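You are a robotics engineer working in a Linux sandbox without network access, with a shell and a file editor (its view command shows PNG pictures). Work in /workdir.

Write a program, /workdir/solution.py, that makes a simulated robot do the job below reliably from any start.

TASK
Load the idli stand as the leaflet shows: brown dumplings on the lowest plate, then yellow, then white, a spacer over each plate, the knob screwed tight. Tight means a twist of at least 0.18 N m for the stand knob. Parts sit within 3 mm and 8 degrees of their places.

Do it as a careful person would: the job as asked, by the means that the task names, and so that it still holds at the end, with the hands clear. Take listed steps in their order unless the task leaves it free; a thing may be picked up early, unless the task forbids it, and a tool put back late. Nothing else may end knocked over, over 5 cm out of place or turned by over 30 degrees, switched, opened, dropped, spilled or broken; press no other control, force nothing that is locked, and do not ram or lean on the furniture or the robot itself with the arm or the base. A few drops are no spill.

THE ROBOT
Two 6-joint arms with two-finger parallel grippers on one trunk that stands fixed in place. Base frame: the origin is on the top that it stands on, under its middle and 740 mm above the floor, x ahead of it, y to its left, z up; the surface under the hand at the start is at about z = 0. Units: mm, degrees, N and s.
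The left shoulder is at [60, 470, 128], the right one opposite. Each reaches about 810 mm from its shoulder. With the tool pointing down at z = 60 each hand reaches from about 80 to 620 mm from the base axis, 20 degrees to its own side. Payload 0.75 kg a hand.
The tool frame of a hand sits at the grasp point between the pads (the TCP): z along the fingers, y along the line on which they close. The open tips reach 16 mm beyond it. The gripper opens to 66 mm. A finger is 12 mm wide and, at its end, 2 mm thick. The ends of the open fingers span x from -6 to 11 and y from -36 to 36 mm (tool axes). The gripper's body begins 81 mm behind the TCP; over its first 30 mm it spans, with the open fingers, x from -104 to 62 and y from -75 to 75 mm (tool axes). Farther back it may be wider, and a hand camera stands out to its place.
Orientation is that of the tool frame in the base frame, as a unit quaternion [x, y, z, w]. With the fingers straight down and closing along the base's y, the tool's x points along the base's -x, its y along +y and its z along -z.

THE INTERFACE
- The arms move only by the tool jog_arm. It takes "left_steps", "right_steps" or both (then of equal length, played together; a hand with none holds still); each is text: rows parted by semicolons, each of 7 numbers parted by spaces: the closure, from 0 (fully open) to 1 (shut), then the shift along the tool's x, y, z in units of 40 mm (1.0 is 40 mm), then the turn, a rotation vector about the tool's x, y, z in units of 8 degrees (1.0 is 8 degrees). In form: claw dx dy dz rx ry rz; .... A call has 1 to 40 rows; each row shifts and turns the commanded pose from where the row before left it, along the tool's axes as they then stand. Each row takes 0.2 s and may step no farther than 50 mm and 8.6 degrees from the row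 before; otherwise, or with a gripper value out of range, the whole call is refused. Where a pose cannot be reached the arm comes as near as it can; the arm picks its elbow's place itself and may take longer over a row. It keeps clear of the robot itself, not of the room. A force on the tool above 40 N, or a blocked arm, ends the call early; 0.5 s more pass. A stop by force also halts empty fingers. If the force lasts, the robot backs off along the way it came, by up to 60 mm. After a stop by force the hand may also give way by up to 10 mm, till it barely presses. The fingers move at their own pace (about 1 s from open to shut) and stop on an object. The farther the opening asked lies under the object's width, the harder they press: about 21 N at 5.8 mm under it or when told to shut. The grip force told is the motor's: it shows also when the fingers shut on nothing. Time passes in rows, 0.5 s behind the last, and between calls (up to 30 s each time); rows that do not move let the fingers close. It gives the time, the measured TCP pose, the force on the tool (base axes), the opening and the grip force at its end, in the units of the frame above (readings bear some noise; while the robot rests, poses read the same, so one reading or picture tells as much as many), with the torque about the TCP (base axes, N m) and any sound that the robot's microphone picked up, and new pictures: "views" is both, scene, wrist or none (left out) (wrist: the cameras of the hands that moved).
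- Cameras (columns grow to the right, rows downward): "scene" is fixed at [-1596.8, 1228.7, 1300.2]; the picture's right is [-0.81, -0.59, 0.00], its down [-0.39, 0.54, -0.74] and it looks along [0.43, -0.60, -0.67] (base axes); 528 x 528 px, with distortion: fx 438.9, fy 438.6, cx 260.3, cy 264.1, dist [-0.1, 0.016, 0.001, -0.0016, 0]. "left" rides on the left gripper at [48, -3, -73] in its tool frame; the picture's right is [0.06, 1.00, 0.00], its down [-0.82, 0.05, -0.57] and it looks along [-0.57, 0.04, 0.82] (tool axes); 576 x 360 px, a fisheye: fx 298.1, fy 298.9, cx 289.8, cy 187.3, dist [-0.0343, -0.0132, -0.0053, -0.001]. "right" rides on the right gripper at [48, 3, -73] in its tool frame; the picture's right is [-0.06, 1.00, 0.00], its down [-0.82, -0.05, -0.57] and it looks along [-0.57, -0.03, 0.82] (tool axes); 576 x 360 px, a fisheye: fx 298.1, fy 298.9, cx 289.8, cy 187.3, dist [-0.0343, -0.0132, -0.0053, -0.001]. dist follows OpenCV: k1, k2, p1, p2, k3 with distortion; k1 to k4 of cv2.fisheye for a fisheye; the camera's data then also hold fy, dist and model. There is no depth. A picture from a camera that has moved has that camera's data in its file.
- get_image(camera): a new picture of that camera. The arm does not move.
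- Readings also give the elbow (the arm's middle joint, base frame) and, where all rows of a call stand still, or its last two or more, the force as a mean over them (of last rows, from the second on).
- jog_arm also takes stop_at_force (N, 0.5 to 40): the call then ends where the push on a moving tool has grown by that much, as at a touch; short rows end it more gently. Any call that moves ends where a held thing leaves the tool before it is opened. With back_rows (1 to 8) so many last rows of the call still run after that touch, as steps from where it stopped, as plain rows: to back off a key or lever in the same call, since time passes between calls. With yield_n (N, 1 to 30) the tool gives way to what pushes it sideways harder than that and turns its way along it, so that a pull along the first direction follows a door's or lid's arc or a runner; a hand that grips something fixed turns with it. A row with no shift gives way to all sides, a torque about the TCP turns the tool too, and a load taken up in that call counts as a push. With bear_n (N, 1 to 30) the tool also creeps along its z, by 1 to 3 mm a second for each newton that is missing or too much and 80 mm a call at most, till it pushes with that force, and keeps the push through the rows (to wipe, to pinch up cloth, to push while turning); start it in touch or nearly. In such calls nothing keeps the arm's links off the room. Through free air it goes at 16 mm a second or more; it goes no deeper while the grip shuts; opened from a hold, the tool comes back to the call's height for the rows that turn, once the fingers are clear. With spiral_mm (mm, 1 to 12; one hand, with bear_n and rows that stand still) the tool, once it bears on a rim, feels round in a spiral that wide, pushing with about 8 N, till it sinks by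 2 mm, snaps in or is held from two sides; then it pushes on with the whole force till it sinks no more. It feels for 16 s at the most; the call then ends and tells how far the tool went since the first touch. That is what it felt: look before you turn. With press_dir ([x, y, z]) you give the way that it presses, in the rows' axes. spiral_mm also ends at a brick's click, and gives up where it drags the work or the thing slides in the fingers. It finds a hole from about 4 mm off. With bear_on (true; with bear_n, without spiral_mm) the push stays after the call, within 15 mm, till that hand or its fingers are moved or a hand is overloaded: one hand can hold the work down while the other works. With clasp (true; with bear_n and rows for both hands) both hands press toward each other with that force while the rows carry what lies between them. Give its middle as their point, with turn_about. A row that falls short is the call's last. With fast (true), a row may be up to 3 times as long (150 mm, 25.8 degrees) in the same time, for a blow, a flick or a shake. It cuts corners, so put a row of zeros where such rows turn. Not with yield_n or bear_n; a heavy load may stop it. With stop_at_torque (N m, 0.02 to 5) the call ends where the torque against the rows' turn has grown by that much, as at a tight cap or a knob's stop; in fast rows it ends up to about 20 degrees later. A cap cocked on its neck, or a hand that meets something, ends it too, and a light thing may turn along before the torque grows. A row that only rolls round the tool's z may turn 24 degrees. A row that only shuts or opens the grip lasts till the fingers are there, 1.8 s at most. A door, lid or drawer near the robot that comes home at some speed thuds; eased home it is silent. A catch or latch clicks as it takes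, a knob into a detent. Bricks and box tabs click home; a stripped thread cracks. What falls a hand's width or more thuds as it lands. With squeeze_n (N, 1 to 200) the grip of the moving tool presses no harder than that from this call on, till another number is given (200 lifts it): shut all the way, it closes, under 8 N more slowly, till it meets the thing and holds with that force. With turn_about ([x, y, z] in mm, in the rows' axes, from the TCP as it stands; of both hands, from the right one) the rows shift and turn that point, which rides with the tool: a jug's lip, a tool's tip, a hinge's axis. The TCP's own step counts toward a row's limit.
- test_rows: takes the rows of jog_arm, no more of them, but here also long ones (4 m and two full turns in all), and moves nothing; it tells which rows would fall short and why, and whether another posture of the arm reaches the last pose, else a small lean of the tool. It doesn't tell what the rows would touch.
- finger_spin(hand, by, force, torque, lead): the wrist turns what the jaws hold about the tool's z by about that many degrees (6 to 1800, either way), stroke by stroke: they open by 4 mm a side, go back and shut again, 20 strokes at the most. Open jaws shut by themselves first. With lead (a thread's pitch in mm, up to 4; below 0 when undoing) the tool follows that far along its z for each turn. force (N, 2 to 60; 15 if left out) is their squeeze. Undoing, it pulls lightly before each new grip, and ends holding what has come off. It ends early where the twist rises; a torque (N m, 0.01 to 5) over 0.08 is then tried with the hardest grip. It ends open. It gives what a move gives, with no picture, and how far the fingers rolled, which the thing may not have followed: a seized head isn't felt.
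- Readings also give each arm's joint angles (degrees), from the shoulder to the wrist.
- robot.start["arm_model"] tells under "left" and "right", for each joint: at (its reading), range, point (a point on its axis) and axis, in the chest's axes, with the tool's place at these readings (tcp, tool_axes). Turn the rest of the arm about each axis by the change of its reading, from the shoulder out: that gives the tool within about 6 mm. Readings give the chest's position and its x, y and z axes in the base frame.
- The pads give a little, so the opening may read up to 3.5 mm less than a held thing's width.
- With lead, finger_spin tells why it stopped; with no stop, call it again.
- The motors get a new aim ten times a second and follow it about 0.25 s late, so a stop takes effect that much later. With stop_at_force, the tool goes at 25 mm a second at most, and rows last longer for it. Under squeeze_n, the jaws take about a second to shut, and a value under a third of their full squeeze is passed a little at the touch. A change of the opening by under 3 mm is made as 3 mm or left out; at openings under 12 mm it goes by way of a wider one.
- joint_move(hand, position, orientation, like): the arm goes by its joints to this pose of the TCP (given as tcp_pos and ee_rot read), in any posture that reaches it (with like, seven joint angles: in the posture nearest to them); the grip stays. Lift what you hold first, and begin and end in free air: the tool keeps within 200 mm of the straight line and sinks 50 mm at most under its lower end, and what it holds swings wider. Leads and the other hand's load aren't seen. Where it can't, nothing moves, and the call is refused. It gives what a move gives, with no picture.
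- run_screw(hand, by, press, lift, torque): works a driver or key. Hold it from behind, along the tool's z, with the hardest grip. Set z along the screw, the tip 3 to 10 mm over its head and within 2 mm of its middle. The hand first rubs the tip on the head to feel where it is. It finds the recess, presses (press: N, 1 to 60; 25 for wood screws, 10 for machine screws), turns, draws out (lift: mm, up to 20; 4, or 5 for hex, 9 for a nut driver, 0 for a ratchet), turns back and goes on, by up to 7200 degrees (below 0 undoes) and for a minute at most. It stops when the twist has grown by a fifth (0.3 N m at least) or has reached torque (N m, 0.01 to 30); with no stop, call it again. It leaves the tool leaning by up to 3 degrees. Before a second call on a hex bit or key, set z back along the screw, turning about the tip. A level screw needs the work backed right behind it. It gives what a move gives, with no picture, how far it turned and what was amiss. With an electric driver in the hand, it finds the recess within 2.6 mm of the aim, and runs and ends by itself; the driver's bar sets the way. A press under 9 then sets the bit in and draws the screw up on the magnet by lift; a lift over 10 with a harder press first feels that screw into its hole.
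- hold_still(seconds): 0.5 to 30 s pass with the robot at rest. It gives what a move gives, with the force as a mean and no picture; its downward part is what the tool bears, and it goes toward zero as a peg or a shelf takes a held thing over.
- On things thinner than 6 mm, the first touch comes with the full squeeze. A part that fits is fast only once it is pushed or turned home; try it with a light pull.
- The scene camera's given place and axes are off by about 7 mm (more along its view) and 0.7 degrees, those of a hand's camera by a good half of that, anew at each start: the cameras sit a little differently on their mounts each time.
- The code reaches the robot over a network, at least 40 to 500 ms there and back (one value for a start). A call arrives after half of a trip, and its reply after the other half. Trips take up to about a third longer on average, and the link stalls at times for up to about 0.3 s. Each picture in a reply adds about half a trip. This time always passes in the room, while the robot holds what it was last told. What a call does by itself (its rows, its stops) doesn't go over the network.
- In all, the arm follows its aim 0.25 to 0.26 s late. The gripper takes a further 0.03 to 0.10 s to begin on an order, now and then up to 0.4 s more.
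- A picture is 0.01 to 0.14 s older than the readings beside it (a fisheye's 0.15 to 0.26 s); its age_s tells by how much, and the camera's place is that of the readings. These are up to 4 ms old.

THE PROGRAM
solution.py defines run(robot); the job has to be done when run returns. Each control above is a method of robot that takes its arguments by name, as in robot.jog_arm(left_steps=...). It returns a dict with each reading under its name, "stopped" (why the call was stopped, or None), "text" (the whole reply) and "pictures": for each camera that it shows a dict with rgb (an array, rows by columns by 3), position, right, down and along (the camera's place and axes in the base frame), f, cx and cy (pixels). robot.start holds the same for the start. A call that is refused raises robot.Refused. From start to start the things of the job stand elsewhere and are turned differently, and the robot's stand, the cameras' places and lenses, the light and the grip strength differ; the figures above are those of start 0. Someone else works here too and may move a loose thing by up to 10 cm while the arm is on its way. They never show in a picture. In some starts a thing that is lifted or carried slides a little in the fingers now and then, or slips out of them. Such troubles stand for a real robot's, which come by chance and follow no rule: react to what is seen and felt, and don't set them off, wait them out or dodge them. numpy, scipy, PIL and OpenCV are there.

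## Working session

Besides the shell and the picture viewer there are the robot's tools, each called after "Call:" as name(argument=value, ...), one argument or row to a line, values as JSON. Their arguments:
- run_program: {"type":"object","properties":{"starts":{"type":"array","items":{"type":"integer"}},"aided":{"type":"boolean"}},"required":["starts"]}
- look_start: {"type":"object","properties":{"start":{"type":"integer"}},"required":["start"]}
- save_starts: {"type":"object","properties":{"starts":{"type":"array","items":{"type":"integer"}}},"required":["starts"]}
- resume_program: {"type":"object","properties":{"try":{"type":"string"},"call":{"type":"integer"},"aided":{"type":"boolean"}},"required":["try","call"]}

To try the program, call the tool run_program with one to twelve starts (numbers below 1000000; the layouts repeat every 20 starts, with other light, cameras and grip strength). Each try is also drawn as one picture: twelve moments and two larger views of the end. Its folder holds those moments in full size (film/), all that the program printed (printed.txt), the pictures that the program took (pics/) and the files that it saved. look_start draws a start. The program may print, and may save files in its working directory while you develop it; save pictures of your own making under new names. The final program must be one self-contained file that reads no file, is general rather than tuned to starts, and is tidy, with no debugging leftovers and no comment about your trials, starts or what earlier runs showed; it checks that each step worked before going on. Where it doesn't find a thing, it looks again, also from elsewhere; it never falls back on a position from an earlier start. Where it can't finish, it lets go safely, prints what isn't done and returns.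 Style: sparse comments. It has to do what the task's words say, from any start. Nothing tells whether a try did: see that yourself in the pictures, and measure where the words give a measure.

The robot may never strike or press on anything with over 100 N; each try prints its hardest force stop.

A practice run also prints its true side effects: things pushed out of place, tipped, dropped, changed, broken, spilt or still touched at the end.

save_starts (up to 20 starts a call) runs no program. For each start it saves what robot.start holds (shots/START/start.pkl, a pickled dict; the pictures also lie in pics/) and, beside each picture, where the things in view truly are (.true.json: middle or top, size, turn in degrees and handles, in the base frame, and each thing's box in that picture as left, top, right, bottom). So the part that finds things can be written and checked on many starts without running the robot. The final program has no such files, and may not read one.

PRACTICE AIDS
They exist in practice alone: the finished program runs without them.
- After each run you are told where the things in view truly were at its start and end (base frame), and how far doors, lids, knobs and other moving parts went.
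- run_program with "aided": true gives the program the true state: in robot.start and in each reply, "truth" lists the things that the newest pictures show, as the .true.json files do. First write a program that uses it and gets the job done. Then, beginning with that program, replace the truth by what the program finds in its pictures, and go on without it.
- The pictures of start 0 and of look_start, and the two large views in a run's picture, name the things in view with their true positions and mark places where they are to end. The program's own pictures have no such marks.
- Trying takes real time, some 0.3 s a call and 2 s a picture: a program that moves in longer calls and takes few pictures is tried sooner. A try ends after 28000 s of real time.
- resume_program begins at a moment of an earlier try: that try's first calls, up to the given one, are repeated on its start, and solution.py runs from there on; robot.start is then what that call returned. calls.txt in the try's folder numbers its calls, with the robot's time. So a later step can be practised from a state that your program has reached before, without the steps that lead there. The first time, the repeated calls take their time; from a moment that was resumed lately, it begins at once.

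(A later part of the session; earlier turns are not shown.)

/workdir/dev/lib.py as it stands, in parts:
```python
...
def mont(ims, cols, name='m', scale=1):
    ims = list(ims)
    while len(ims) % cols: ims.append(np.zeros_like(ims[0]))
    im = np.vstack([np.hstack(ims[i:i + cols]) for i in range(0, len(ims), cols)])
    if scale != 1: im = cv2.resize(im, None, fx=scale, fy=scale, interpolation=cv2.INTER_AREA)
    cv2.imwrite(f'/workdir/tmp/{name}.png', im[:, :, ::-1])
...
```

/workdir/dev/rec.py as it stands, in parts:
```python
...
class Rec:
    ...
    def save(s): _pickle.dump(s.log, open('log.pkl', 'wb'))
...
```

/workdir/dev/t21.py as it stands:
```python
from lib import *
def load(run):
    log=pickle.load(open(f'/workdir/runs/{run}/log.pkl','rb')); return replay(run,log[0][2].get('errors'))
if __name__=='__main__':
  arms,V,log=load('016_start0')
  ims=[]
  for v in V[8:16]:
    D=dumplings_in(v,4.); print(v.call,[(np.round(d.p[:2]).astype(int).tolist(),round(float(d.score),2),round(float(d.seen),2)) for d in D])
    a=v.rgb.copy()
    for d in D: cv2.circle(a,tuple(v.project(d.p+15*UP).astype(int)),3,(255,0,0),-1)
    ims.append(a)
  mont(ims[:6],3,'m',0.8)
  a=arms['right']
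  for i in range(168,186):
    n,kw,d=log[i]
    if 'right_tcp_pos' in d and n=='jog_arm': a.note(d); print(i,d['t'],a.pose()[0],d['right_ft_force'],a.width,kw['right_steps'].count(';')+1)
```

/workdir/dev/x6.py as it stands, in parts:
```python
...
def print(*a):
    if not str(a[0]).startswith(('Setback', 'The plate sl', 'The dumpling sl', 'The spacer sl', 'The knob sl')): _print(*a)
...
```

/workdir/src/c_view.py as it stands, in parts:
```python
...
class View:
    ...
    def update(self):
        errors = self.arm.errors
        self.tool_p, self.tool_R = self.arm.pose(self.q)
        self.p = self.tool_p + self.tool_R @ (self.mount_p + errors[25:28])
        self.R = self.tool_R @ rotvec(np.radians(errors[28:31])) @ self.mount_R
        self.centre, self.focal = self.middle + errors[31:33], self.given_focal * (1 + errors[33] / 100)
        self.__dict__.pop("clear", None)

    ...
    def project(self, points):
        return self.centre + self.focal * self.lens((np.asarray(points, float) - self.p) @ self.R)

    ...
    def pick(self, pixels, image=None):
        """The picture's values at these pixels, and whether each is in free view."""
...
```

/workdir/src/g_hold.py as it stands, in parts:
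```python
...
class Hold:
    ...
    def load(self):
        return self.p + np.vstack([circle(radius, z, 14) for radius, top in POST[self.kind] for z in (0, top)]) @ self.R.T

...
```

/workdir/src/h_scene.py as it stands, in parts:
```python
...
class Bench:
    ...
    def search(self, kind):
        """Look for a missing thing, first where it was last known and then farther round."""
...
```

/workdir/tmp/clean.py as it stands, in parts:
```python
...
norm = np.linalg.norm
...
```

Call:
run_program(
  starts=[200,201,202,203,204,207],
)

```text
start 200: the program ran to its end; ended at 1141 s after 821 calls; force stops 0; side effects: none; picture: runs/040_start200/film.png
truly, at the start (base frame, mm): idli stand middle [298.0, -39.0, 92.0], turned -98.0 degrees; idli plate middle [249.0, 163.0, 18.0], turned -90.0 degrees; brass spacer middle [417.0, -178.0, 15.0], turned -89.0 degrees; brown dumpling middle [210.0, -199.0, 23.0], turned -89.0 degrees; brown dumpling middle [280.0, -272.0, 23.0], turned -89.0 degrees; brown dumpling middle [350.0, -346.0, 23.0], turned -89.0 degrees; idli plate middle [249.0, 327.0, 18.0], turned -90.0 degrees; brass spacer middle [417.0, -233.0, 15.0], turned -89.0 degrees; yellow dumpling middle [279.0, -197.0, 23.0], turned -89.0 degrees; yellow dumpling middle [349.0, -271.0, 23.0], turned -89.0 degrees; yellow dumpling middle [212.0, -348.0, 23.0], turned -89.0 degrees; idli plate middle [391.0, 245.0, 18.0], turned -90.0 degrees; brass spacer middle [418.0, -288.0, 15.0], turned -89.0 degrees; white dumpling middle [348.0, -196.0, 23.0], turned -89.0 degrees; white dumpling middle [211.0, -274.0, 23.0], turned -89.0 degrees; white dumpling middle [281.0, -347.0, 23.0], turned -89.0 degrees
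truly, at the end (base frame, mm): idli stand middle [300.0, -65.0, 92.0], turned 129.0 degrees; idli plate middle [300.0, -65.0, 34.0], turned -134.0 degrees; brown dumpling middle [270.0, -37.0, 41.0], turned 66.0 degrees; idli plate middle [299.0, -66.0, 134.0], turned -134.0 degrees; yellow dumpling middle [308.0, -24.0, 91.0], turned 39.0 degrees; idli plate middle [299.0, -65.0, 84.0], turned 166.0 degrees; brass spacer middle [300.0, -65.0, 159.0], turned 130.0 degrees; white dumpling middle [291.0, -106.0, 141.0], turned 126.0 degrees; white dumpling middle [339.0, -54.0, 141.0], turned 79.0 degrees; white dumpling middle [270.0, -38.0, 141.0], turned 178.0 degrees; stand knob middle [300.0, -65.0, 181.0], turned -44.0 degrees; blue tray middle [313.0, -272.0, 7.0], turned -89.0 degrees; green tray middle [320.0, 245.0, 7.0], turned -90.0 degrees; leaflet middle [571.0, -35.0, 133.0], turned -90.0 degrees
Setback: the dumpling beside it is new there
The stand is loaded and its knob is tight.

start 201: the program ran to its end; ended at 1151 s after 806 calls; force stops 0; side effects: none; picture: runs/040_start201/film.png
truly, at the start (base frame, mm): idli stand middle [352.0, -76.0, 92.0], turned -106.0 degrees; idli plate middle [299.0, 113.0, 18.0], turned -90.0 degrees; brass spacer middle [475.0, -233.0, 15.0], turned -90.0 degrees; brown dumpling middle [268.0, -250.0, 23.0], turned -90.0 degrees; brown dumpling middle [337.0, -325.0, 23.0], turned -90.0 degrees; brown dumpling middle [406.0, -400.0, 23.0], turned -90.0 degrees; idli plate middle [299.0, 277.0, 18.0], turned -90.0 degrees; brass spacer middle [475.0, -288.0, 15.0], turned -90.0 degrees; yellow dumpling middle [337.0, -250.0, 23.0], turned -90.0 degrees; yellow dumpling middle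 [406.0, -325.0, 23.0], turned -90.0 degrees; yellow dumpling middle [268.0, -400.0, 23.0], turned -90.0 degrees; idli plate middle [441.0, 195.0, 18.0], turned -90.0 degrees; brass spacer middle [475.0, -343.0, 15.0], turned -90.0 degrees; white dumpling middle [406.0, -250.0, 23.0], turned -90.0 degrees; white dumpling middle [268.0, -325.0, 23.0], turned -90.0 degrees; white dumpling middle [337.0, -400.0, 23.0], turned -90.0 degrees
truly, at the end (base frame, mm): idli stand middle [344.0, -96.0, 92.0], turned 143.0 degrees; idli plate middle [344.0, -96.0, 34.0], turned -115.0 degrees; brown dumpling middle [347.0, -137.0, 41.0], turned 111.0 degrees; brown dumpling middle [306.0, -78.0, 41.0], turned 75.0 degrees; idli plate middle [344.0, -96.0, 134.0], turned -116.0 degrees; yellow dumpling middle [381.0, -114.0, 91.0], turned 45.0 degrees; yellow dumpling middle [311.0, -121.0, 91.0], turned -88.0 degrees; yellow dumpling middle [339.0, -56.0, 91.0], turned -174.0 degrees; idli plate middle [344.0, -96.0, 84.0], turned -175.0 degrees; brass spacer middle [344.0, -96.0, 159.0], turned 118.0 degrees; white dumpling middle [345.0, -137.0, 141.0], turned 142.0 degrees; white dumpling middle [378.0, -74.0, 141.0], turned 113.0 degrees; white dumpling middle [307.0, -78.0, 141.0], turned -152.0 degrees; stand knob middle [344.0, -96.0, 181.0], turned -52.0 degrees; blue tray middle [370.0, -325.0, 7.0], turned -90.0 degrees; green tray middle [370.0, 195.0, 7.0], turned -90.0 degrees
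The stand is loaded and its knob is tight.

start 202: the program ran to its end; ended at 1320 s after 811 calls; force stops 0; side effects: none; picture: runs/040_start202/film.png
truly, at the start (base frame, mm): idli stand middle [354.0, 32.0, 92.0], turned -103.0 degrees; idli plate middle [299.0, 213.0, 18.0], turned -90.0 degrees; brass spacer middle [475.0, -133.0, 15.0], turned -90.0 degrees; brown dumpling middle [268.0, -150.0, 23.0], turned -90.0 degrees; brown dumpling middle [337.0, -225.0, 23.0], turned -90.0 degrees; brown dumpling middle [406.0, -300.0, 23.0], turned -90.0 degrees; idli plate middle [299.0, 377.0, 18.0], turned -90.0 degrees; brass spacer middle [475.0, -188.0, 15.0], turned -90.0 degrees; yellow dumpling middle [337.0, -150.0, 23.0], turned -90.0 degrees; yellow dumpling middle [406.0, -225.0, 23.0], turned -90.0 degrees; yellow dumpling middle [268.0, -300.0, 23.0], turned -90.0 degrees; idli plate middle [441.0, 295.0, 18.0], turned -90.0 degrees; brass spacer middle [475.0, -243.0, 15.0], turned -90.0 degrees; white dumpling middle [406.0, -150.0, 23.0], turned -90.0 degrees; white dumpling middle [268.0, -225.0, 23.0], turned -90.0 degrees; white dumpling middle [337.0, -300.0, 23.0], turned -90.0 degrees
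truly, at the end (base frame, mm): idli stand middle [288.0, -25.0, 92.0], turned -164.0 degrees; idli plate middle [288.0, -25.0, 34.0], turned -121.0 degrees; brown dumpling middle [254.0, -3.0, 41.0], turned 96.0 degrees; idli plate middle [288.0, -25.0, 134.0], turned -124.0 degrees; yellow dumpling middle [292.0, 17.0, 91.0], turned 169.0 degrees; yellow dumpling middle [252.0, -42.0, 91.0], turned -119.0 degrees; idli plate middle [288.0, -25.0, 84.0], turned 56.0 degrees; brass spacer middle [288.0, -25.0, 159.0], turned -160.0 degrees; white dumpling middle [325.0, -6.0, 141.0], turned -126.0 degrees; white dumpling middle [286.0, -66.0, 141.0], turned 153.0 degrees; white dumpling middle [254.0, -3.0, 141.0], turned -138.0 degrees; stand knob middle [288.0, -25.0, 181.0], turned -166.0 degrees; green tray middle [370.0, 295.0, 7.0], turned -90.0 degrees; blue tray middle [370.0, -225.0, 7.0], turned -90.0 degrees
Setback: the left hand was stopped: stopped in row 5 (left hand): the held thing left the tool; the commanded pose is now the measured one
The plate slipped out of the fingers.
The stand is loaded and its knob is tight.

start 203: the program ran to its end; ended at 1169 s after 835 calls; force stops 0; side effects: none; picture: runs/040_start203/film.png
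truly, at the start (base frame, mm): idli stand middle [400.0, -3.0, 92.0], turned -71.0 degrees; idli plate middle [302.0, 184.0, 18.0], turned -89.0 degrees; brass spacer middle [475.0, -133.0, 15.0], turned -90.0 degrees; brown dumpling middle [268.0, -150.0, 23.0], turned -90.0 degrees; brown dumpling middle [337.0, -225.0, 23.0], turned -90.0 degrees; brown dumpling middle [406.0, -300.0, 23.0], turned -90.0 degrees; idli plate middle [299.0, 348.0, 18.0], turned -89.0 degrees; brass spacer middle [475.0, -188.0, 15.0], turned -90.0 degrees; yellow dumpling middle [337.0, -150.0, 23.0], turned -90.0 degrees; yellow dumpling middle [406.0, -225.0, 23.0], turned -90.0 degrees; yellow dumpling middle [268.0, -300.0, 23.0], turned -90.0 degrees; idli plate middle [442.0, 268.0, 18.0], turned -89.0 degrees; brass spacer middle [475.0, -243.0, 15.0], turned -90.0 degrees; white dumpling middle [406.0, -150.0, 23.0], turned -90.0 degrees; white dumpling middle [268.0, -225.0, 23.0], turned -90.0 degrees; white dumpling middle [337.0, -300.0, 23.0], turned -90.0 degrees
truly, at the end (base frame, mm): idli stand middle [290.0, -35.0, 92.0], turned 151.0 degrees; idli plate middle [289.0, -35.0, 34.0], turned -124.0 degrees; brown dumpling middle [255.0, -14.0, 41.0], turned 100.0 degrees; idli plate middle [289.0, -35.0, 134.0], turned -123.0 degrees; yellow dumpling middle [255.0, -55.0, 91.0], turned -116.0 degrees; yellow dumpling middle [291.0, 5.0, 91.0], turned 151.0 degrees; idli plate middle [289.0, -35.0, 84.0], turned 178.0 degrees; brass spacer middle [289.0, -35.0, 159.0], turned 123.0 degrees; white dumpling middle [287.0, -77.0, 141.0], turned 115.0 degrees; white dumpling middle [326.0, -18.0, 141.0], turned 89.0 degrees; white dumpling middle [255.0, -12.0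, 141.0], turned -170.0 degrees; stand knob middle [290.0, -35.0, 181.0], turned 38.0 degrees; green tray middle [371.0, 267.0, 7.0], turned -89.0 degrees; blue tray middle [370.0, -225.0, 7.0], turned -90.0 degrees
The stand is loaded and its knob is tight.

start 204: the program ran to its end; ended at 1178 s after 828 calls; force stops 0; side effects: none; picture: runs/040_start204/film.png
truly, at the start (base frame, mm): idli stand middle [318.0, -15.0, 92.0], turned -101.0 degrees; idli plate middle [249.0, 213.0, 18.0], turned -90.0 degrees; brass spacer middle [418.0, -135.0, 15.0], turned -88.0 degrees; brown dumpling middle [212.0, -159.0, 23.0], turned -88.0 degrees; brown dumpling middle [283.0, -232.0, 23.0], turned -88.0 degrees; brown dumpling middle [354.0, -304.0, 23.0], turned -88.0 degrees; idli plate middle [249.0, 377.0, 18.0], turned -90.0 degrees; brass spacer middle [420.0, -190.0, 15.0], turned -88.0 degrees; yellow dumpling middle [281.0, -157.0, 23.0], turned -88.0 degrees; yellow dumpling middle [352.0, -229.0, 23.0], turned -88.0 degrees; yellow dumpling middle [216.0, -309.0, 23.0], turned -88.0 degrees; idli plate middle [391.0, 295.0, 18.0], turned -90.0 degrees; brass spacer middle [422.0, -245.0, 15.0], turned -88.0 degrees; white dumpling middle [350.0, -154.0, 23.0], turned -88.0 degrees; white dumpling middle [214.0, -234.0, 23.0], turned -88.0 degrees; white dumpling middle [285.0, -306.0, 23.0], turned -88.0 degrees
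truly, at the end (base frame, mm): idli stand middle [289.0, -36.0, 92.0], turned 75.0 degrees; idli plate middle [288.0, -35.0, 34.0], turned 120.0 degrees; brown dumpling middle [253.0, -16.0, 41.0], turned 72.0 degrees; idli plate middle [288.0, -36.0, 134.0], turned 117.0 degrees; yellow dumpling middle [252.0, -55.0, 91.0], turned -154.0 degrees; yellow dumpling middle [291.0, 5.0, 91.0], turned 35.0 degrees; idli plate middle [289.0, -36.0, 84.0], turned -61.0 degrees; brass spacer middle [289.0, -36.0, 159.0], turned 85.0 degrees; white dumpling middle [288.0, -78.0, 141.0], turned 35.0 degrees; white dumpling middle [254.0, -16.0, 141.0], turned 33.0 degrees; white dumpling middle [324.0, -19.0, 141.0], turned 94.0 degrees; stand knob middle [289.0, -36.0, 181.0], turned 69.0 degrees; green tray middle [320.0, 295.0, 7.0], turned -90.0 degrees; blue tray middle [316.0, -231.0, 7.0], turned -88.0 degrees
The stand is loaded and its knob is tight.

start 207: the program ran to its end; ended at 1247 s after 838 calls; force stops 0; side effects: none; picture: runs/040_start207/film.png
truly, at the start (base frame, mm): idli stand middle [308.0, -72.0, 92.0], turned -87.0 degrees; idli plate middle [249.0, 113.0, 18.0], turned -90.0 degrees; brown dumpling middle [216.0, -249.0, 23.0], turned -90.0 degrees; brown dumpling middle [285.0, -324.0, 23.0], turned -90.0 degrees; brown dumpling middle [355.0, -398.0, 23.0], turned -90.0 degrees; idli plate middle [249.0, 277.0, 18.0], turned -90.0 degrees; brass spacer middle [423.0, -286.0, 15.0], turned -90.0 degrees; yellow dumpling middle [285.0, -249.0, 23.0], turned -90.0 degrees; yellow dumpling middle [354.0, -323.0, 23.0], turned -90.0 degrees; yellow dumpling middle [217.0, -399.0, 23.0], turned -90.0 degrees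; idli plate middle [391.0, 195.0, 18.0], turned -90.0 degrees; brass spacer middle [423.0, -341.0, 15.0], turned -90.0 degrees; white dumpling middle [354.0, -248.0, 23.0], turned -90.0 degrees; white dumpling middle [216.0, -324.0, 23.0], turned -90.0 degrees; white dumpling middle [286.0, -399.0, 23.0], turned -90.0 degrees; stand knob middle [424.0, -406.0, 16.0], turned -90.0 degrees
truly, at the end (base frame, mm): idli plate middle [311.0, -74.0, 34.0], turned -131.0 degrees; brown dumpling middle [279.0, -48.0, 41.0], turned 61.0 degrees; idli plate middle [311.0, -74.0, 134.0], turned -136.0 degrees; yellow dumpling middle [340.0, -103.0, 91.0], turned 16.0 degrees; yellow dumpling middle [321.0, -37.0, 91.0], turned 15.0 degrees; idli plate middle [312.0, -75.0, 84.0], turned 165.0 degrees; brass spacer middle [311.0, -74.0, 159.0], turned 53.0 degrees; white dumpling middle [301.0, -114.0, 141.0], turned 138.0 degrees; white dumpling middle [352.0, -65.0, 141.0], turned 73.0 degrees; white dumpling middle [284.0, -46.0, 141.0], turned -170.0 degrees; stand knob middle [312.0, -75.0, 181.0], turned -73.0 degrees; blue tray middle [318.0, -324.0, 7.0], turned -90.0 degrees; green tray middle [320.0, 195.0, 7.0], turned -90.0 degrees; leaflet middle [571.0, -85.0, 133.0], turned -90.0 degrees; yellow tray middle [155.0, 690.0, 18.0], turned -90.0 degrees
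Setback: the knob beside it is new there
Setback: the spacer is not where it was
The stand is loaded and its knob is tight.
```

```bash
cd /workdir; ls runs/040_start200; cat > dev/chk.py <<'E'
import sys,numpy as np
# line: start | plates x y yaw (low, mid, top) | dumplings x y z ... | spacer x y | knob x y z
for l in sys.stdin:
    if not l.strip(): continue
    s,P,D,R=l.split('|'); P=np.array(P.split(),float).reshape(3,3); D=np.array(D.split(),float).reshape(-1,3); R=np.array(R.split(),float).reshape(-1,3)
    w=lambda a:(a+60)%120-60; off=[]
    for d in D:
        p=P[int(round((d[2]-41)/50))]; a=np.radians(p[2]+150+120*np.arange(3))
        off.append(np.hypot(p[0]+41*np.cos(a)-d[0],p[1]+41*np.sin(a)-d[1]).min())
    print(s,'stagger err',w(P[1,2]-P[0,2]-60),w(P[2,2]-P[1,2]-60),w(P[2,2]-P[0,2]),'dumplings',np.round(off,1),'axis',np.round(np.hypot(*(np.r_[P[:,:2],R[:,:2]]-P[:,:2].mean(0)).T).max(),1),R[:,2])
E
python3 dev/chk.py <<'E'
200|300 -65 -134 299 -65 166 299 -66 -134|270 -37 41 308 -24 91 291 -106 141 339 -54 141 270 -38 141|300 -65 159 300 -65 181
201|344 -96 -115 344 -96 -175 344 -96 -116|347 -137 41 306 -78 41 381 -114 91 311 -121 91 339 -56 91 345 -137 141 378 -74 141 307 -78 141|344 -96 159 344 -96 181
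202|288 -25 -121 288 -25 56 288 -25 -124|254 -3 41 292 17 91 252 -42 91 325 -6 141 286 -66 141 254 -3 141|288 -25 159 288 -25 181
203|289 -35 -124 289 -35 178 289 -35 -123|255 -14 41 255 -55 91 291 5 91 287 -77 141 326 -18 141 255 -12 141|289 -35 159 290 -35 181
204|288 -35 120 289 -36 -61 288 -36 117|253 -16 41 252 -55 91 291 5 91 288 -78 141 254 -16 141 324 -19 141|289 -36 159 289 -36 181
207|311 -74 -131 312 -75 165 311 -74 -136|279 -48 41 340 -103 91 321 -37 91 301 -114 141 352 -65 141 284 -46 141|311 -74 159 312 -75 181
E
python3 -c "
from PIL import Image
im=Image.open('runs/040_start202/film.png'); print(im.size); im.resize((im.width*2//3,im.height*2//3)).save('tmp/m.png')"
```

```text
calls.txt
film
film.png
pics
printed.txt
solution.py
200 stagger err 0.0 0.0 0.0 dumplings [0.7 1.5 1.9 0.9 0.7] axis 0.7 [159. 181.]
201 stagger err 0.0 -1.0 -1.0 dumplings [0.6 1.1 0.7 1.6 1.7 1.9 0.9 0.2] axis 0.0 [159. 181.]
202 stagger err -3.0 0.0 -3.0 dumplings [1.4 1.6 1.3 1.  0.9 0.9] axis 0.0 [159. 181.]
203 stagger err 2.0 -1.0 1.0 dumplings [1.9 2.3 1.1 1.1 1.7 0.8] axis 1.0 [159. 181.]
204 stagger err -1.0 -2.0 -3.0 dumplings [1.6 1.4 1.3 2.4 2.4 1.7] axis 0.7 [159. 181.]
207 stagger err -4.0 -1.0 -5.0 dumplings [1.4 1.4 2.3 1.4 1.5 2.1] axis 0.9 [159. 181.]
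(1280, 1000)
```

View /workdir/tmp/m.png

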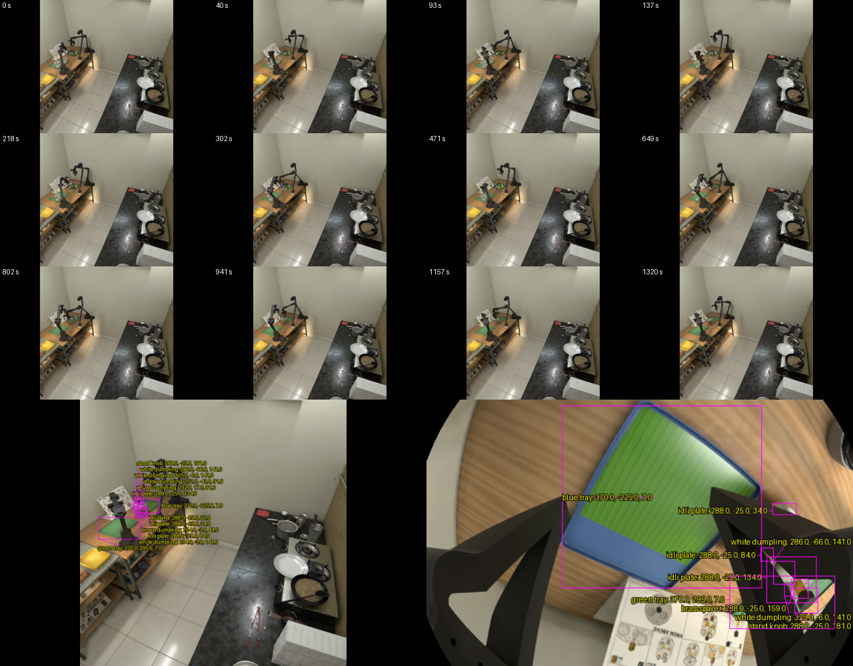

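```bash
cd /workdir; grep -h RESULT runs/03[3-9]*/dbg.txt | head -8; cat > dev/t61.py <<'E'
import glob,re,numpy as np
np.set_printoptions(precision=2,suppress=True)
A=[]
for f in sorted(glob.glob('/workdir/runs/03[2-9]*/dbg.txt')):
    for l in open(f):
        m=re.search(r'RESULT (\w+) \[(.*?)\] \w+ off (\S+) (\S+) z (\d+) tilt (\d+)',l)
        if m: A.append([*map(float,m[2].split()[:2]),float(m[3]),float(m[4]),float(m[5]),float(m[6])])
A=np.array(A); A=A[np.hypot(A[:,2],A[:,3])<8]; print(len(A))
for z in (41,91,141):
    B=A[abs(A[:,4]-z)<5]; d=B[:,2:4]-B[:,:2]
    print(z,len(B),'seen mean',B[:,:2].mean(0),'sd',B[:,:2].std(0),'true mean',B[:,2:4].mean(0),'sd',B[:,2:4].std(0),'true-seen',d.mean(0),d.std(0),'tilt',np.percentile(B[:,5],[50,90,100]))
print(np.percentile(np.hypot(A[:,0],A[:,1]),[25,50,75,90,100]))
E
python3 dev/t61.py
```

```text
141  193.9 RESULT brown [-0.31  0.47  0.  ] brown off 0.0 0.0 z 41 tilt 2
163  224.2 RESULT brown [1.17 0.19 0.  ] brown off 1.6 0.4 z 42 tilt 0
186  261.2 RESULT brown [1.61 1.08 0.  ] brown off 1.4 0.6 z 42 tilt 0
197  274.5 RESULT brown [1.55 0.67 0.  ] brown off 1.1 0.8 z 42 tilt 0
207  286.2 RESULT brown [0.26 0.37 0.  ] brown off -0.6 0.6 z 42 tilt 0
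315  425.8 RESULT yellow [-0.53 -0.33  0.  ] yello off -0.7 0.6 z 90 tilt 3
344  464.8 RESULT yellow [-0.14  1.4   0.  ] yello off 0.2 1.9 z 91 tilt 0
365  492.1 RESULT yellow [-1.7   0.83  0.  ] yello off -1.5 1.5 z 92 tilt 0
299
41 82 seen mean [0.07 0.06] sd [1.04 0.8 ] true mean [0.05 0.25] sd [1.09 0.8 ] true-seen [-0.02  0.18] [0.48 0.52] tilt [0. 2. 3.]
91 90 seen mean [-0.02  0.18] sd [1.16 0.98] true mean [0.11 0.19] sd [1.17 1.08] true-seen [0.13 0.01] [0.5  0.48] tilt [0. 3. 3.]
141 127 seen mean [0.25 0.2 ] sd [0.88 0.84] true mean [0.21 0.16] sd [0.9  0.91] true-seen [-0.04 -0.04] [0.52 0.56] tilt [0. 2. 3.]
[0.69 1.13 1.56 1.96 3.73]
```

```bash
cd /workdir/dev; cat > t62.py <<'E'
import glob,pickle,numpy as np,os
np.set_printoptions(precision=1,suppress=True,linewidth=170)
def offs(T):
    out={}
    P=[t for t in T if 'plate' in t['name'] and t['centre'][2]>30 and t['tilt']<3]
    for d in T:
        if 'dumpl' not in d['name']: continue
        for p in P:
            if abs(d['centre'][2]-p['centre'][2]-7.5)<3:
                c=(complex(*d['centre'][:2])-complex(*p['centre'][:2]))*np.exp(-1j*np.radians(p['yaw']+150))
                k=int(np.round(np.degrees(np.angle(c))/120))%3; e=c*np.exp(-2j*np.pi*k/3)-41
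                if abs(e)<8: out[(d['name'][:1],k)]=e
    return out
A=[]
for r in sorted(glob.glob('/workdir/runs/03[2-9]*')):
    if not os.path.exists(r+'/log.pkl') or 'wrench' not in open(r+'/dbg.txt').read(): continue
    L=open(r+'/dbg.txt').read().split('\n'); c0=min(int(l.split()[0]) for l in L if ' stroke ' in l); c1=max(int(l.split()[0]) for l in L if ' wrench ' in l)
    log=pickle.load(open(r+'/log.pkl','rb')); before,after={}, {}
    for i,(n,kw,d) in enumerate(log):
        if d.get('truth') and d.get('pictures'):
            if i<c0: before.update(offs(d['truth']))
            if i>c1: after.update(offs(d['truth']))
    print(r[-12:],' '.join('%s%.1f>%s'%(k[0],abs(before[k]),'%.1f'%abs(after[k]) if k in after else '?') for k in sorted(before)))
    A+=[(k[0]=='w',before[k],after[k]) for k in after if k in before]
A=np.array(A)
for w in (0,1):
    B=A[A[:,0]==w]; print(w,len(B),'rms before %.2f after %.2f change %.2f'%tuple(np.sqrt((abs(x)**2).mean()) for x in (B[:,1],B[:,2],B[:,2]-B[:,1])),'mean after',np.round(B[:,2].mean(),2),'max %.1f'%abs(B[:,2]).max())
E
python3 t62.py
```

```text
032_start103 b0.7>1.5 b0.7>1.5 b1.0>? w0.7>0.9 w0.7>0.9 w1.0>0.2 y1.7>0.8 y1.0>0.2 y2.5>1.5
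032_start109 b0.7>0.2 b1.0>1.6 b1.6>0.5 w1.6>2.1 w1.0>1.0 w0.7>0.2 y0.7>1.0 y1.2>1.6 y0.2>?
032_start110 b0.4>1.5 b1.0>1.2 b1.2>? w1.6>2.4 w1.0>1.3 w1.6>0.9 y2.2>0.8 y1.6>2.2 y0.7>1.1
032_start111 b1.0>0.5 b1.6>0.8 b1.6>1.4 w1.3>1.1 w2.1>2.3 w0.9>0.4 y1.6>2.1 y1.6>1.3 y1.0>?
033_start106 b2.1>1.3 b0.7>1.7 b1.0>1.0 w0.8>0.2 w0.7>1.3 w1.3>1.8 y0.7>1.4 y1.0>1.4 y1.7>2.0
033_start110 b0.7>0.4 b0.0>? b1.6>? w1.1>0.8 w0.7>1.0 w0.9>1.6 y1.0>2.0 y0.9>1.3 y0.9>0.8
033_start113 b1.4>1.8 b1.1>1.2 b1.6>0.7 w0.7>0.4 w0.9>1.5 w1.0>1.6 y0.8>1.4 y0.7>0.9 y0.8>?
033_start114 b0.1>0.5 b1.1>0.7 b1.3>1.5 w1.6>1.1 w1.4>1.5 w0.7>1.5 y1.3>1.6 y1.4>2.8 y1.1>?
033_start116 b0.7>1.2 b1.0>? b1.4>? w0.2>0.9 w1.6>2.1 w1.4>1.8 y1.4>1.7 y1.6>0.8 y1.6>1.2
034_start115 b0.9>0.7 b0.8>1.0 b1.5>? w1.8>1.1 w0.7>0.7 w1.7>0.8 y0.5>0.0 y0.6>0.7 y1.1>1.5
034_start117 b1.6>1.5 b1.2>0.5 b1.6>1.0 w1.4>0.4 w1.2>0.4 w0.2>1.9 y2.0>1.5 y1.4>? y0.2>?
034_start119 b2.7>3.2 b1.6>? b0.7>? w1.6>0.9 w1.0>1.5 w0.0>0.4 y0.5>? y1.1>1.3 y0.7>?
035_start118 b0.8>0.7 b1.2>? b0.9>? w1.4>0.5 w1.4>0.6 w1.1>0.5 y1.4>0.5 y0.9>? y0.2>?
036_start122 b0.7>1.3 b0.7>1.0 b0.0>1.1 w1.3>0.8 w1.9>0.7 w1.2>0.8 y2.1>1.0 y0.0>1.1 y0.7>?
036_start127 b1.6>1.9 b1.4>0.7 b0.7>? w0.2>0.5 w0.3>0.8 w1.2>1.4 y1.0>1.8 y0.7>0.7 y0.7>1.3
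039_start125 b0.7>0.6 b1.4>0.8 b0.7>0.8 w0.7>0.3 w1.0>0.7 w1.6>1.2 y2.5>1.5 y0.9>0.5 y2.2>1.6
0 73 rms before 1.30 after 1.30 change 1.00 mean after (-0.05+0.41j) max 3.2
1 48 rms before 1.18 after 1.18 change 1.00 mean after (0.02-0.11j) max 2.4
```

```bash
cd /workdir; grep -E "RESULT brown|inspect.*brown|INJECT" runs/034_start119/dbg.txt | cut -c1-130; grep -E "RESULT yel|inspect.*yel" runs/033_start114/dbg.txt | cut -c1-130;  grep -h " inspect " runs/03[3-9]*/dbg.txt | python3 -c "
import sys,re,numpy as np
A=[]
for l in sys.stdin:
    m=re.search(r'inspect \[(.*?)\] (\S+) (\S+) (\w+) off (\S+) (\S+) z',l)
    if m: A.append([*map(float,m[1].split()[:2]),float(m[2]),float(m[3]),float(m[5]),float(m[6]),'bwy'.index(m[4][0])])
A=np.array(A); A=A[np.hypot(A[:,4],A[:,5])<6]
for k in range(3):
    B=A[A[:,6]==k]; d=B[:,4:6]-B[:,:2]; print('bwy'[k],len(B),d.mean(0).round(2),d.std(0).round(2),'seen pct',np.percentile(np.hypot(B[:,0],B[:,1]),[50,90,97]).round(1),'true',np.percentile(np.hypot(B[:,4],B[:,5]),[50,90,97,100]).round(1),'vis',(B[:,3]>.7).mean().round(2))
"
```

```text
149  236.2 INJECT dumpling [ 274.92 -231.09   88.01]
192  302.5 RESULT brown [-0.04 -1.43  0.  ] brown off 0.0 0.0 z 41 tilt 0
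237  385.5 INJECT dumpling [ 207.21 -142.23   52.39]
689 1146.8 RESULT brown [0.68 1.16 0.  ] brown off 0.6 1.4 z 42 tilt 0
711 1186.2 RESULT brown [0.66 1.01 0.  ] brown off 1.4 1.6 z 42 tilt 0
718 1196.9 inspect [-0.48 -1.13  0.  ] 0.63 1.00 brown off 0.0 -1.0 z 42 tilt 0
718 1196.9 inspect [1.01 1.27 0.  ] 0.77 1.00 brown off 0.6 1.4 z 42 tilt 0
718 1196.9 inspect [0.96 0.86 0.  ] 0.76 1.00 brown off 1.4 1.6 z 42 tilt 0
754 1255.6 inspect [ 0.25 -0.52  0.  ] 0.81 1.00 brown off 0.0 -1.0 z 42 tilt 0
754 1255.6 inspect [1.26 1.79 0.  ] 0.78 1.00 brown off 1.6 1.4 z 42 tilt 0
754 1255.6 inspect [0.9  1.14 0.  ] 0.65 1.00 brown off 1.4 0.6 z 42 tilt 0
1087 1742.3 INJECT spacer [ 331.75 -115.62  187.6 ]
1123 1789.2 INJECT knob [ 333.63 -116.26  178.49]
296  548.1 RESULT yellow [-1.42 -1.61  0.  ] yello off -1.7 -1.0 z 90 tilt 2
305  563.5 RESULT yellow [0.81 0.12 0.  ] yello off 0.3 0.0 z 90 tilt 3
326  606.0 RESULT yellow [-2.61 -0.54  0.  ] yello off -2.1 0.1 z 91 tilt 0
336  622.3 RESULT yellow [-0.67  2.12  0.  ] yello off -0.1 2.1 z 91 tilt 0
347  640.5 RESULT yellow [-1.1   0.45  0.  ] yello off -0.1 0.1 z 91 tilt 0
368  678.0 RESULT yellow [ 1.22 -0.62  0.  ] yello off 1.9 -0.1 z 92 tilt 0
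374  686.3 inspect [1.24 0.55 0.  ] 0.74 1.00 yello off 1.3 0.0 z 92 tilt 0
374  686.3 inspect [-0.47  0.72  0.  ] 0.90 1.00 yello off -0.1 1.1 z 92 tilt 0
374  686.3 inspect [ 1.07 -0.46  0.  ] 0.86 1.00 yello off 1.9 -0.1 z 92 tilt 0
422  761.4 inspect [ 0.8  -0.11  0.  ] 0.92 1.00 yello off 1.3 0.0 z 92 tilt 0
422  761.4 inspect [-1.06  0.2   0.  ] 0.78 1.00 yello off -1.1 0.1 z 92 tilt 0
422  761.4 inspect [ 1.01 -0.92  0.  ] 0.91 1.00 yello off 0.9 -0.1 z 92 tilt 0
b 96 [-0.06  0.1 ] [0.57 0.55] seen pct [0.9 1.5 1.6] true [1.  1.6 2.2 2.9] vis 1.0
w 135 [-0.24 -0.53] [0.91 1.15] seen pct [1.1 1.8 4.7] true [0.9 1.6 1.9 3. ] vis 1.0
y 90 [-0.    0.05] [0.44 0.66] seen pct [1.1 1.6 1.8] true [1.  1.9 2.2 2.4] vis 1.0
```

```bash
cd /workdir/dev; cat > t63.py <<'E'
import glob,pickle,numpy as np,os
w=lambda a:(a+60)%120-60
for r in sorted(glob.glob('/workdir/runs/03[2-9]*')):
    if not os.path.exists(r+'/log.pkl') or 'wrench' not in open(r+'/dbg.txt').read(): continue
    L=open(r+'/dbg.txt').read().split('\n'); c0=min(int(l.split()[0]) for l in L if ' stroke ' in l)
    log=pickle.load(open(r+'/log.pkl','rb')); S=[]
    for i,(n,kw,d) in enumerate(log):
        if d.get('truth') and d.get('pictures'):
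            P={int(round((t['centre'][2]-34)/50)):t['yaw'] for t in d['truth'] if 'plate' in t['name'] and abs((t['centre'][2]-34+25)%50-25)<2 and t['tilt']<3}
            if len(P)==3:
                s=(int(w(P[1]-P[0]-60)),int(w(P[2]-P[1]-60)))
                if not S or max(abs(np.subtract(s,S[-1][1])))>0 : S.append((i>c0,s))
    tw=[float(l.split()[3]) for l in L if ' wrench ' in l]
    print(r[-12:],' '.join(('*' if a else '')+'%d,%d'%s for a,s in S),'| twist %.2f'%max(tw), 'presses',sum(' press ' in l for l in L))
E
python3 t63.py
```

```text
032_start103 0,0 *0,-1 | twist 0.37 presses 1
032_start109 -1,-1 -1,1 *-2,2 *-1,1 *-1,0 | twist 0.39 presses 1
032_start110 1,0 2,0 *1,0 | twist 0.36 presses 1
032_start111 0,0 0,2 0,1 *1,1 *0,0 | twist 0.36 presses 1
033_start106 1,0 0,0 1,0 0,1 *1,1 *1,0 | twist 0.36 presses 1
033_start110 1,0 *2,0 *1,0 | twist 0.35 presses 1
033_start113 2,0 2,-1 *1,-1 | twist 0.36 presses 1
033_start114 3,0 3,-1 3,1 *2,1 *2,0 | twist 0.36 presses 1
033_start116 0,0 0,-2 0,0 1,-1 0,-1 *0,-2 | twist 0.34 presses 1
034_start115 0,0 1,-1 *0,-1 *1,-1 *0,-1 | twist 0.37 presses 1
034_start117 0,-1 0,0 0,-1 0,0 -1,0 *-1,-1 | twist 0.37 presses 1
034_start119 2,-3 2,-1 *1,-1 | twist 0.38 presses 1
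035_start118 0,-1 -1,-1 *-1,0 *-1,-1 *-1,-2 | twist 0.28 presses 3
036_start122 0,-2 0,-3 0,-2 *-1,-2 *0,-2 *-1,-2 *0,-3 | twist 0.36 presses 1
036_start127 0,0 0,-1 *-1,0 *-1,-1 | twist 0.37 presses 1
039_start125 -1,0 -1,1 *-2,1 | twist 0.36 presses 1
```

```bash
cd /workdir; ls start0/pics; tail -c 600 runs/040_start207/calls.txt
```

```text
000_left.json
000_left.png
000_right.json
000_right.png
000_scene.json
000_scene.png
2 1212.0 s hold_still
813 1212.1 s get_image
814 1213.6 s jog_arm
815 1216.8 s jog_arm
816 1218.0 s hold_still
817 1218.1 s get_image
818 1219.8 s jog_arm
819 1223.9 s jog_arm
820 1225.1 s jog_arm
821 1226.3 s hold_still
822 1226.4 s get_image
823 1228.2 s jog_arm
824 1230.7 s jog_arm
825 1231.9 s jog_arm
826 1233.0 s hold_still
827 1233.2 s get_image
828 1235.0 s jog_arm
829 1236.1 s jog_arm
830 1237.2 s hold_still
831 1237.3 s get_image
832 1238.7 s hold_still
833 1238.8 s get_image
834 1240.8 s jog_arm
835 1241.9 s hold_still
836 1242.0 s get_image
837 1244.7 s jog_arm
838 1247.1 s jog_arm
```

View /workdir/start0/pics/000_left.png

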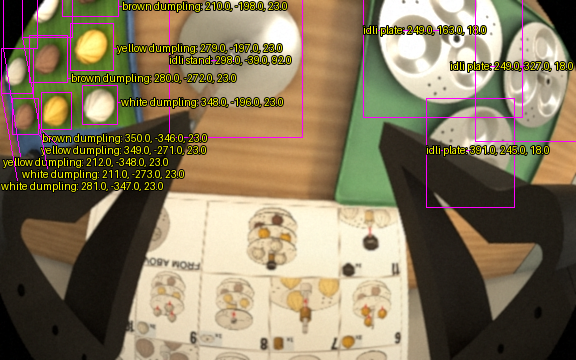

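```bash
cd /workdir/dev; cat > t64.py <<'E'
from t21 import *
ims=[]
for r in ['036_start122','036_start127','034_start115','033_start113','032_start109','033_start110','033_start116','034_start117']:
    arms,V,log=load(r); T=None
    for v in V:
        for t in v.truth or []:
            if 'leaflet' in t['name']: T=t
    if T is None: print(r,'none'); continue
    c=np.array(T['centre'],float)
    u,w=np.meshgrid(np.linspace(215,-215,430),np.linspace(150,-140,290))
    P=np.stack([c[0]+w*0.358-1,c[1]+u,c[2]+w*0.934],-1)
    acc=np.zeros((290,430,3),np.uint8); q=np.zeros((290,430))
    for v in V[::2]:
        px=v.project(P).astype(np.float32); im,seen=v.pick(px,v.rgb.astype(np.float32))
        d=P-v.p; n=norm(d,axis=-1); s=seen*((d@[0.934,0,-0.358])/n**2)*((d@v.R[:,2])/n>0.6)
        m=s>q*1.3; acc[m]=im[m][:,:3]; q[m]=s[m]
    ims.append(acc)
mont(ims[:4],2,'m',1.5)
E
python3 t64.py
```

```text
(no output)
```

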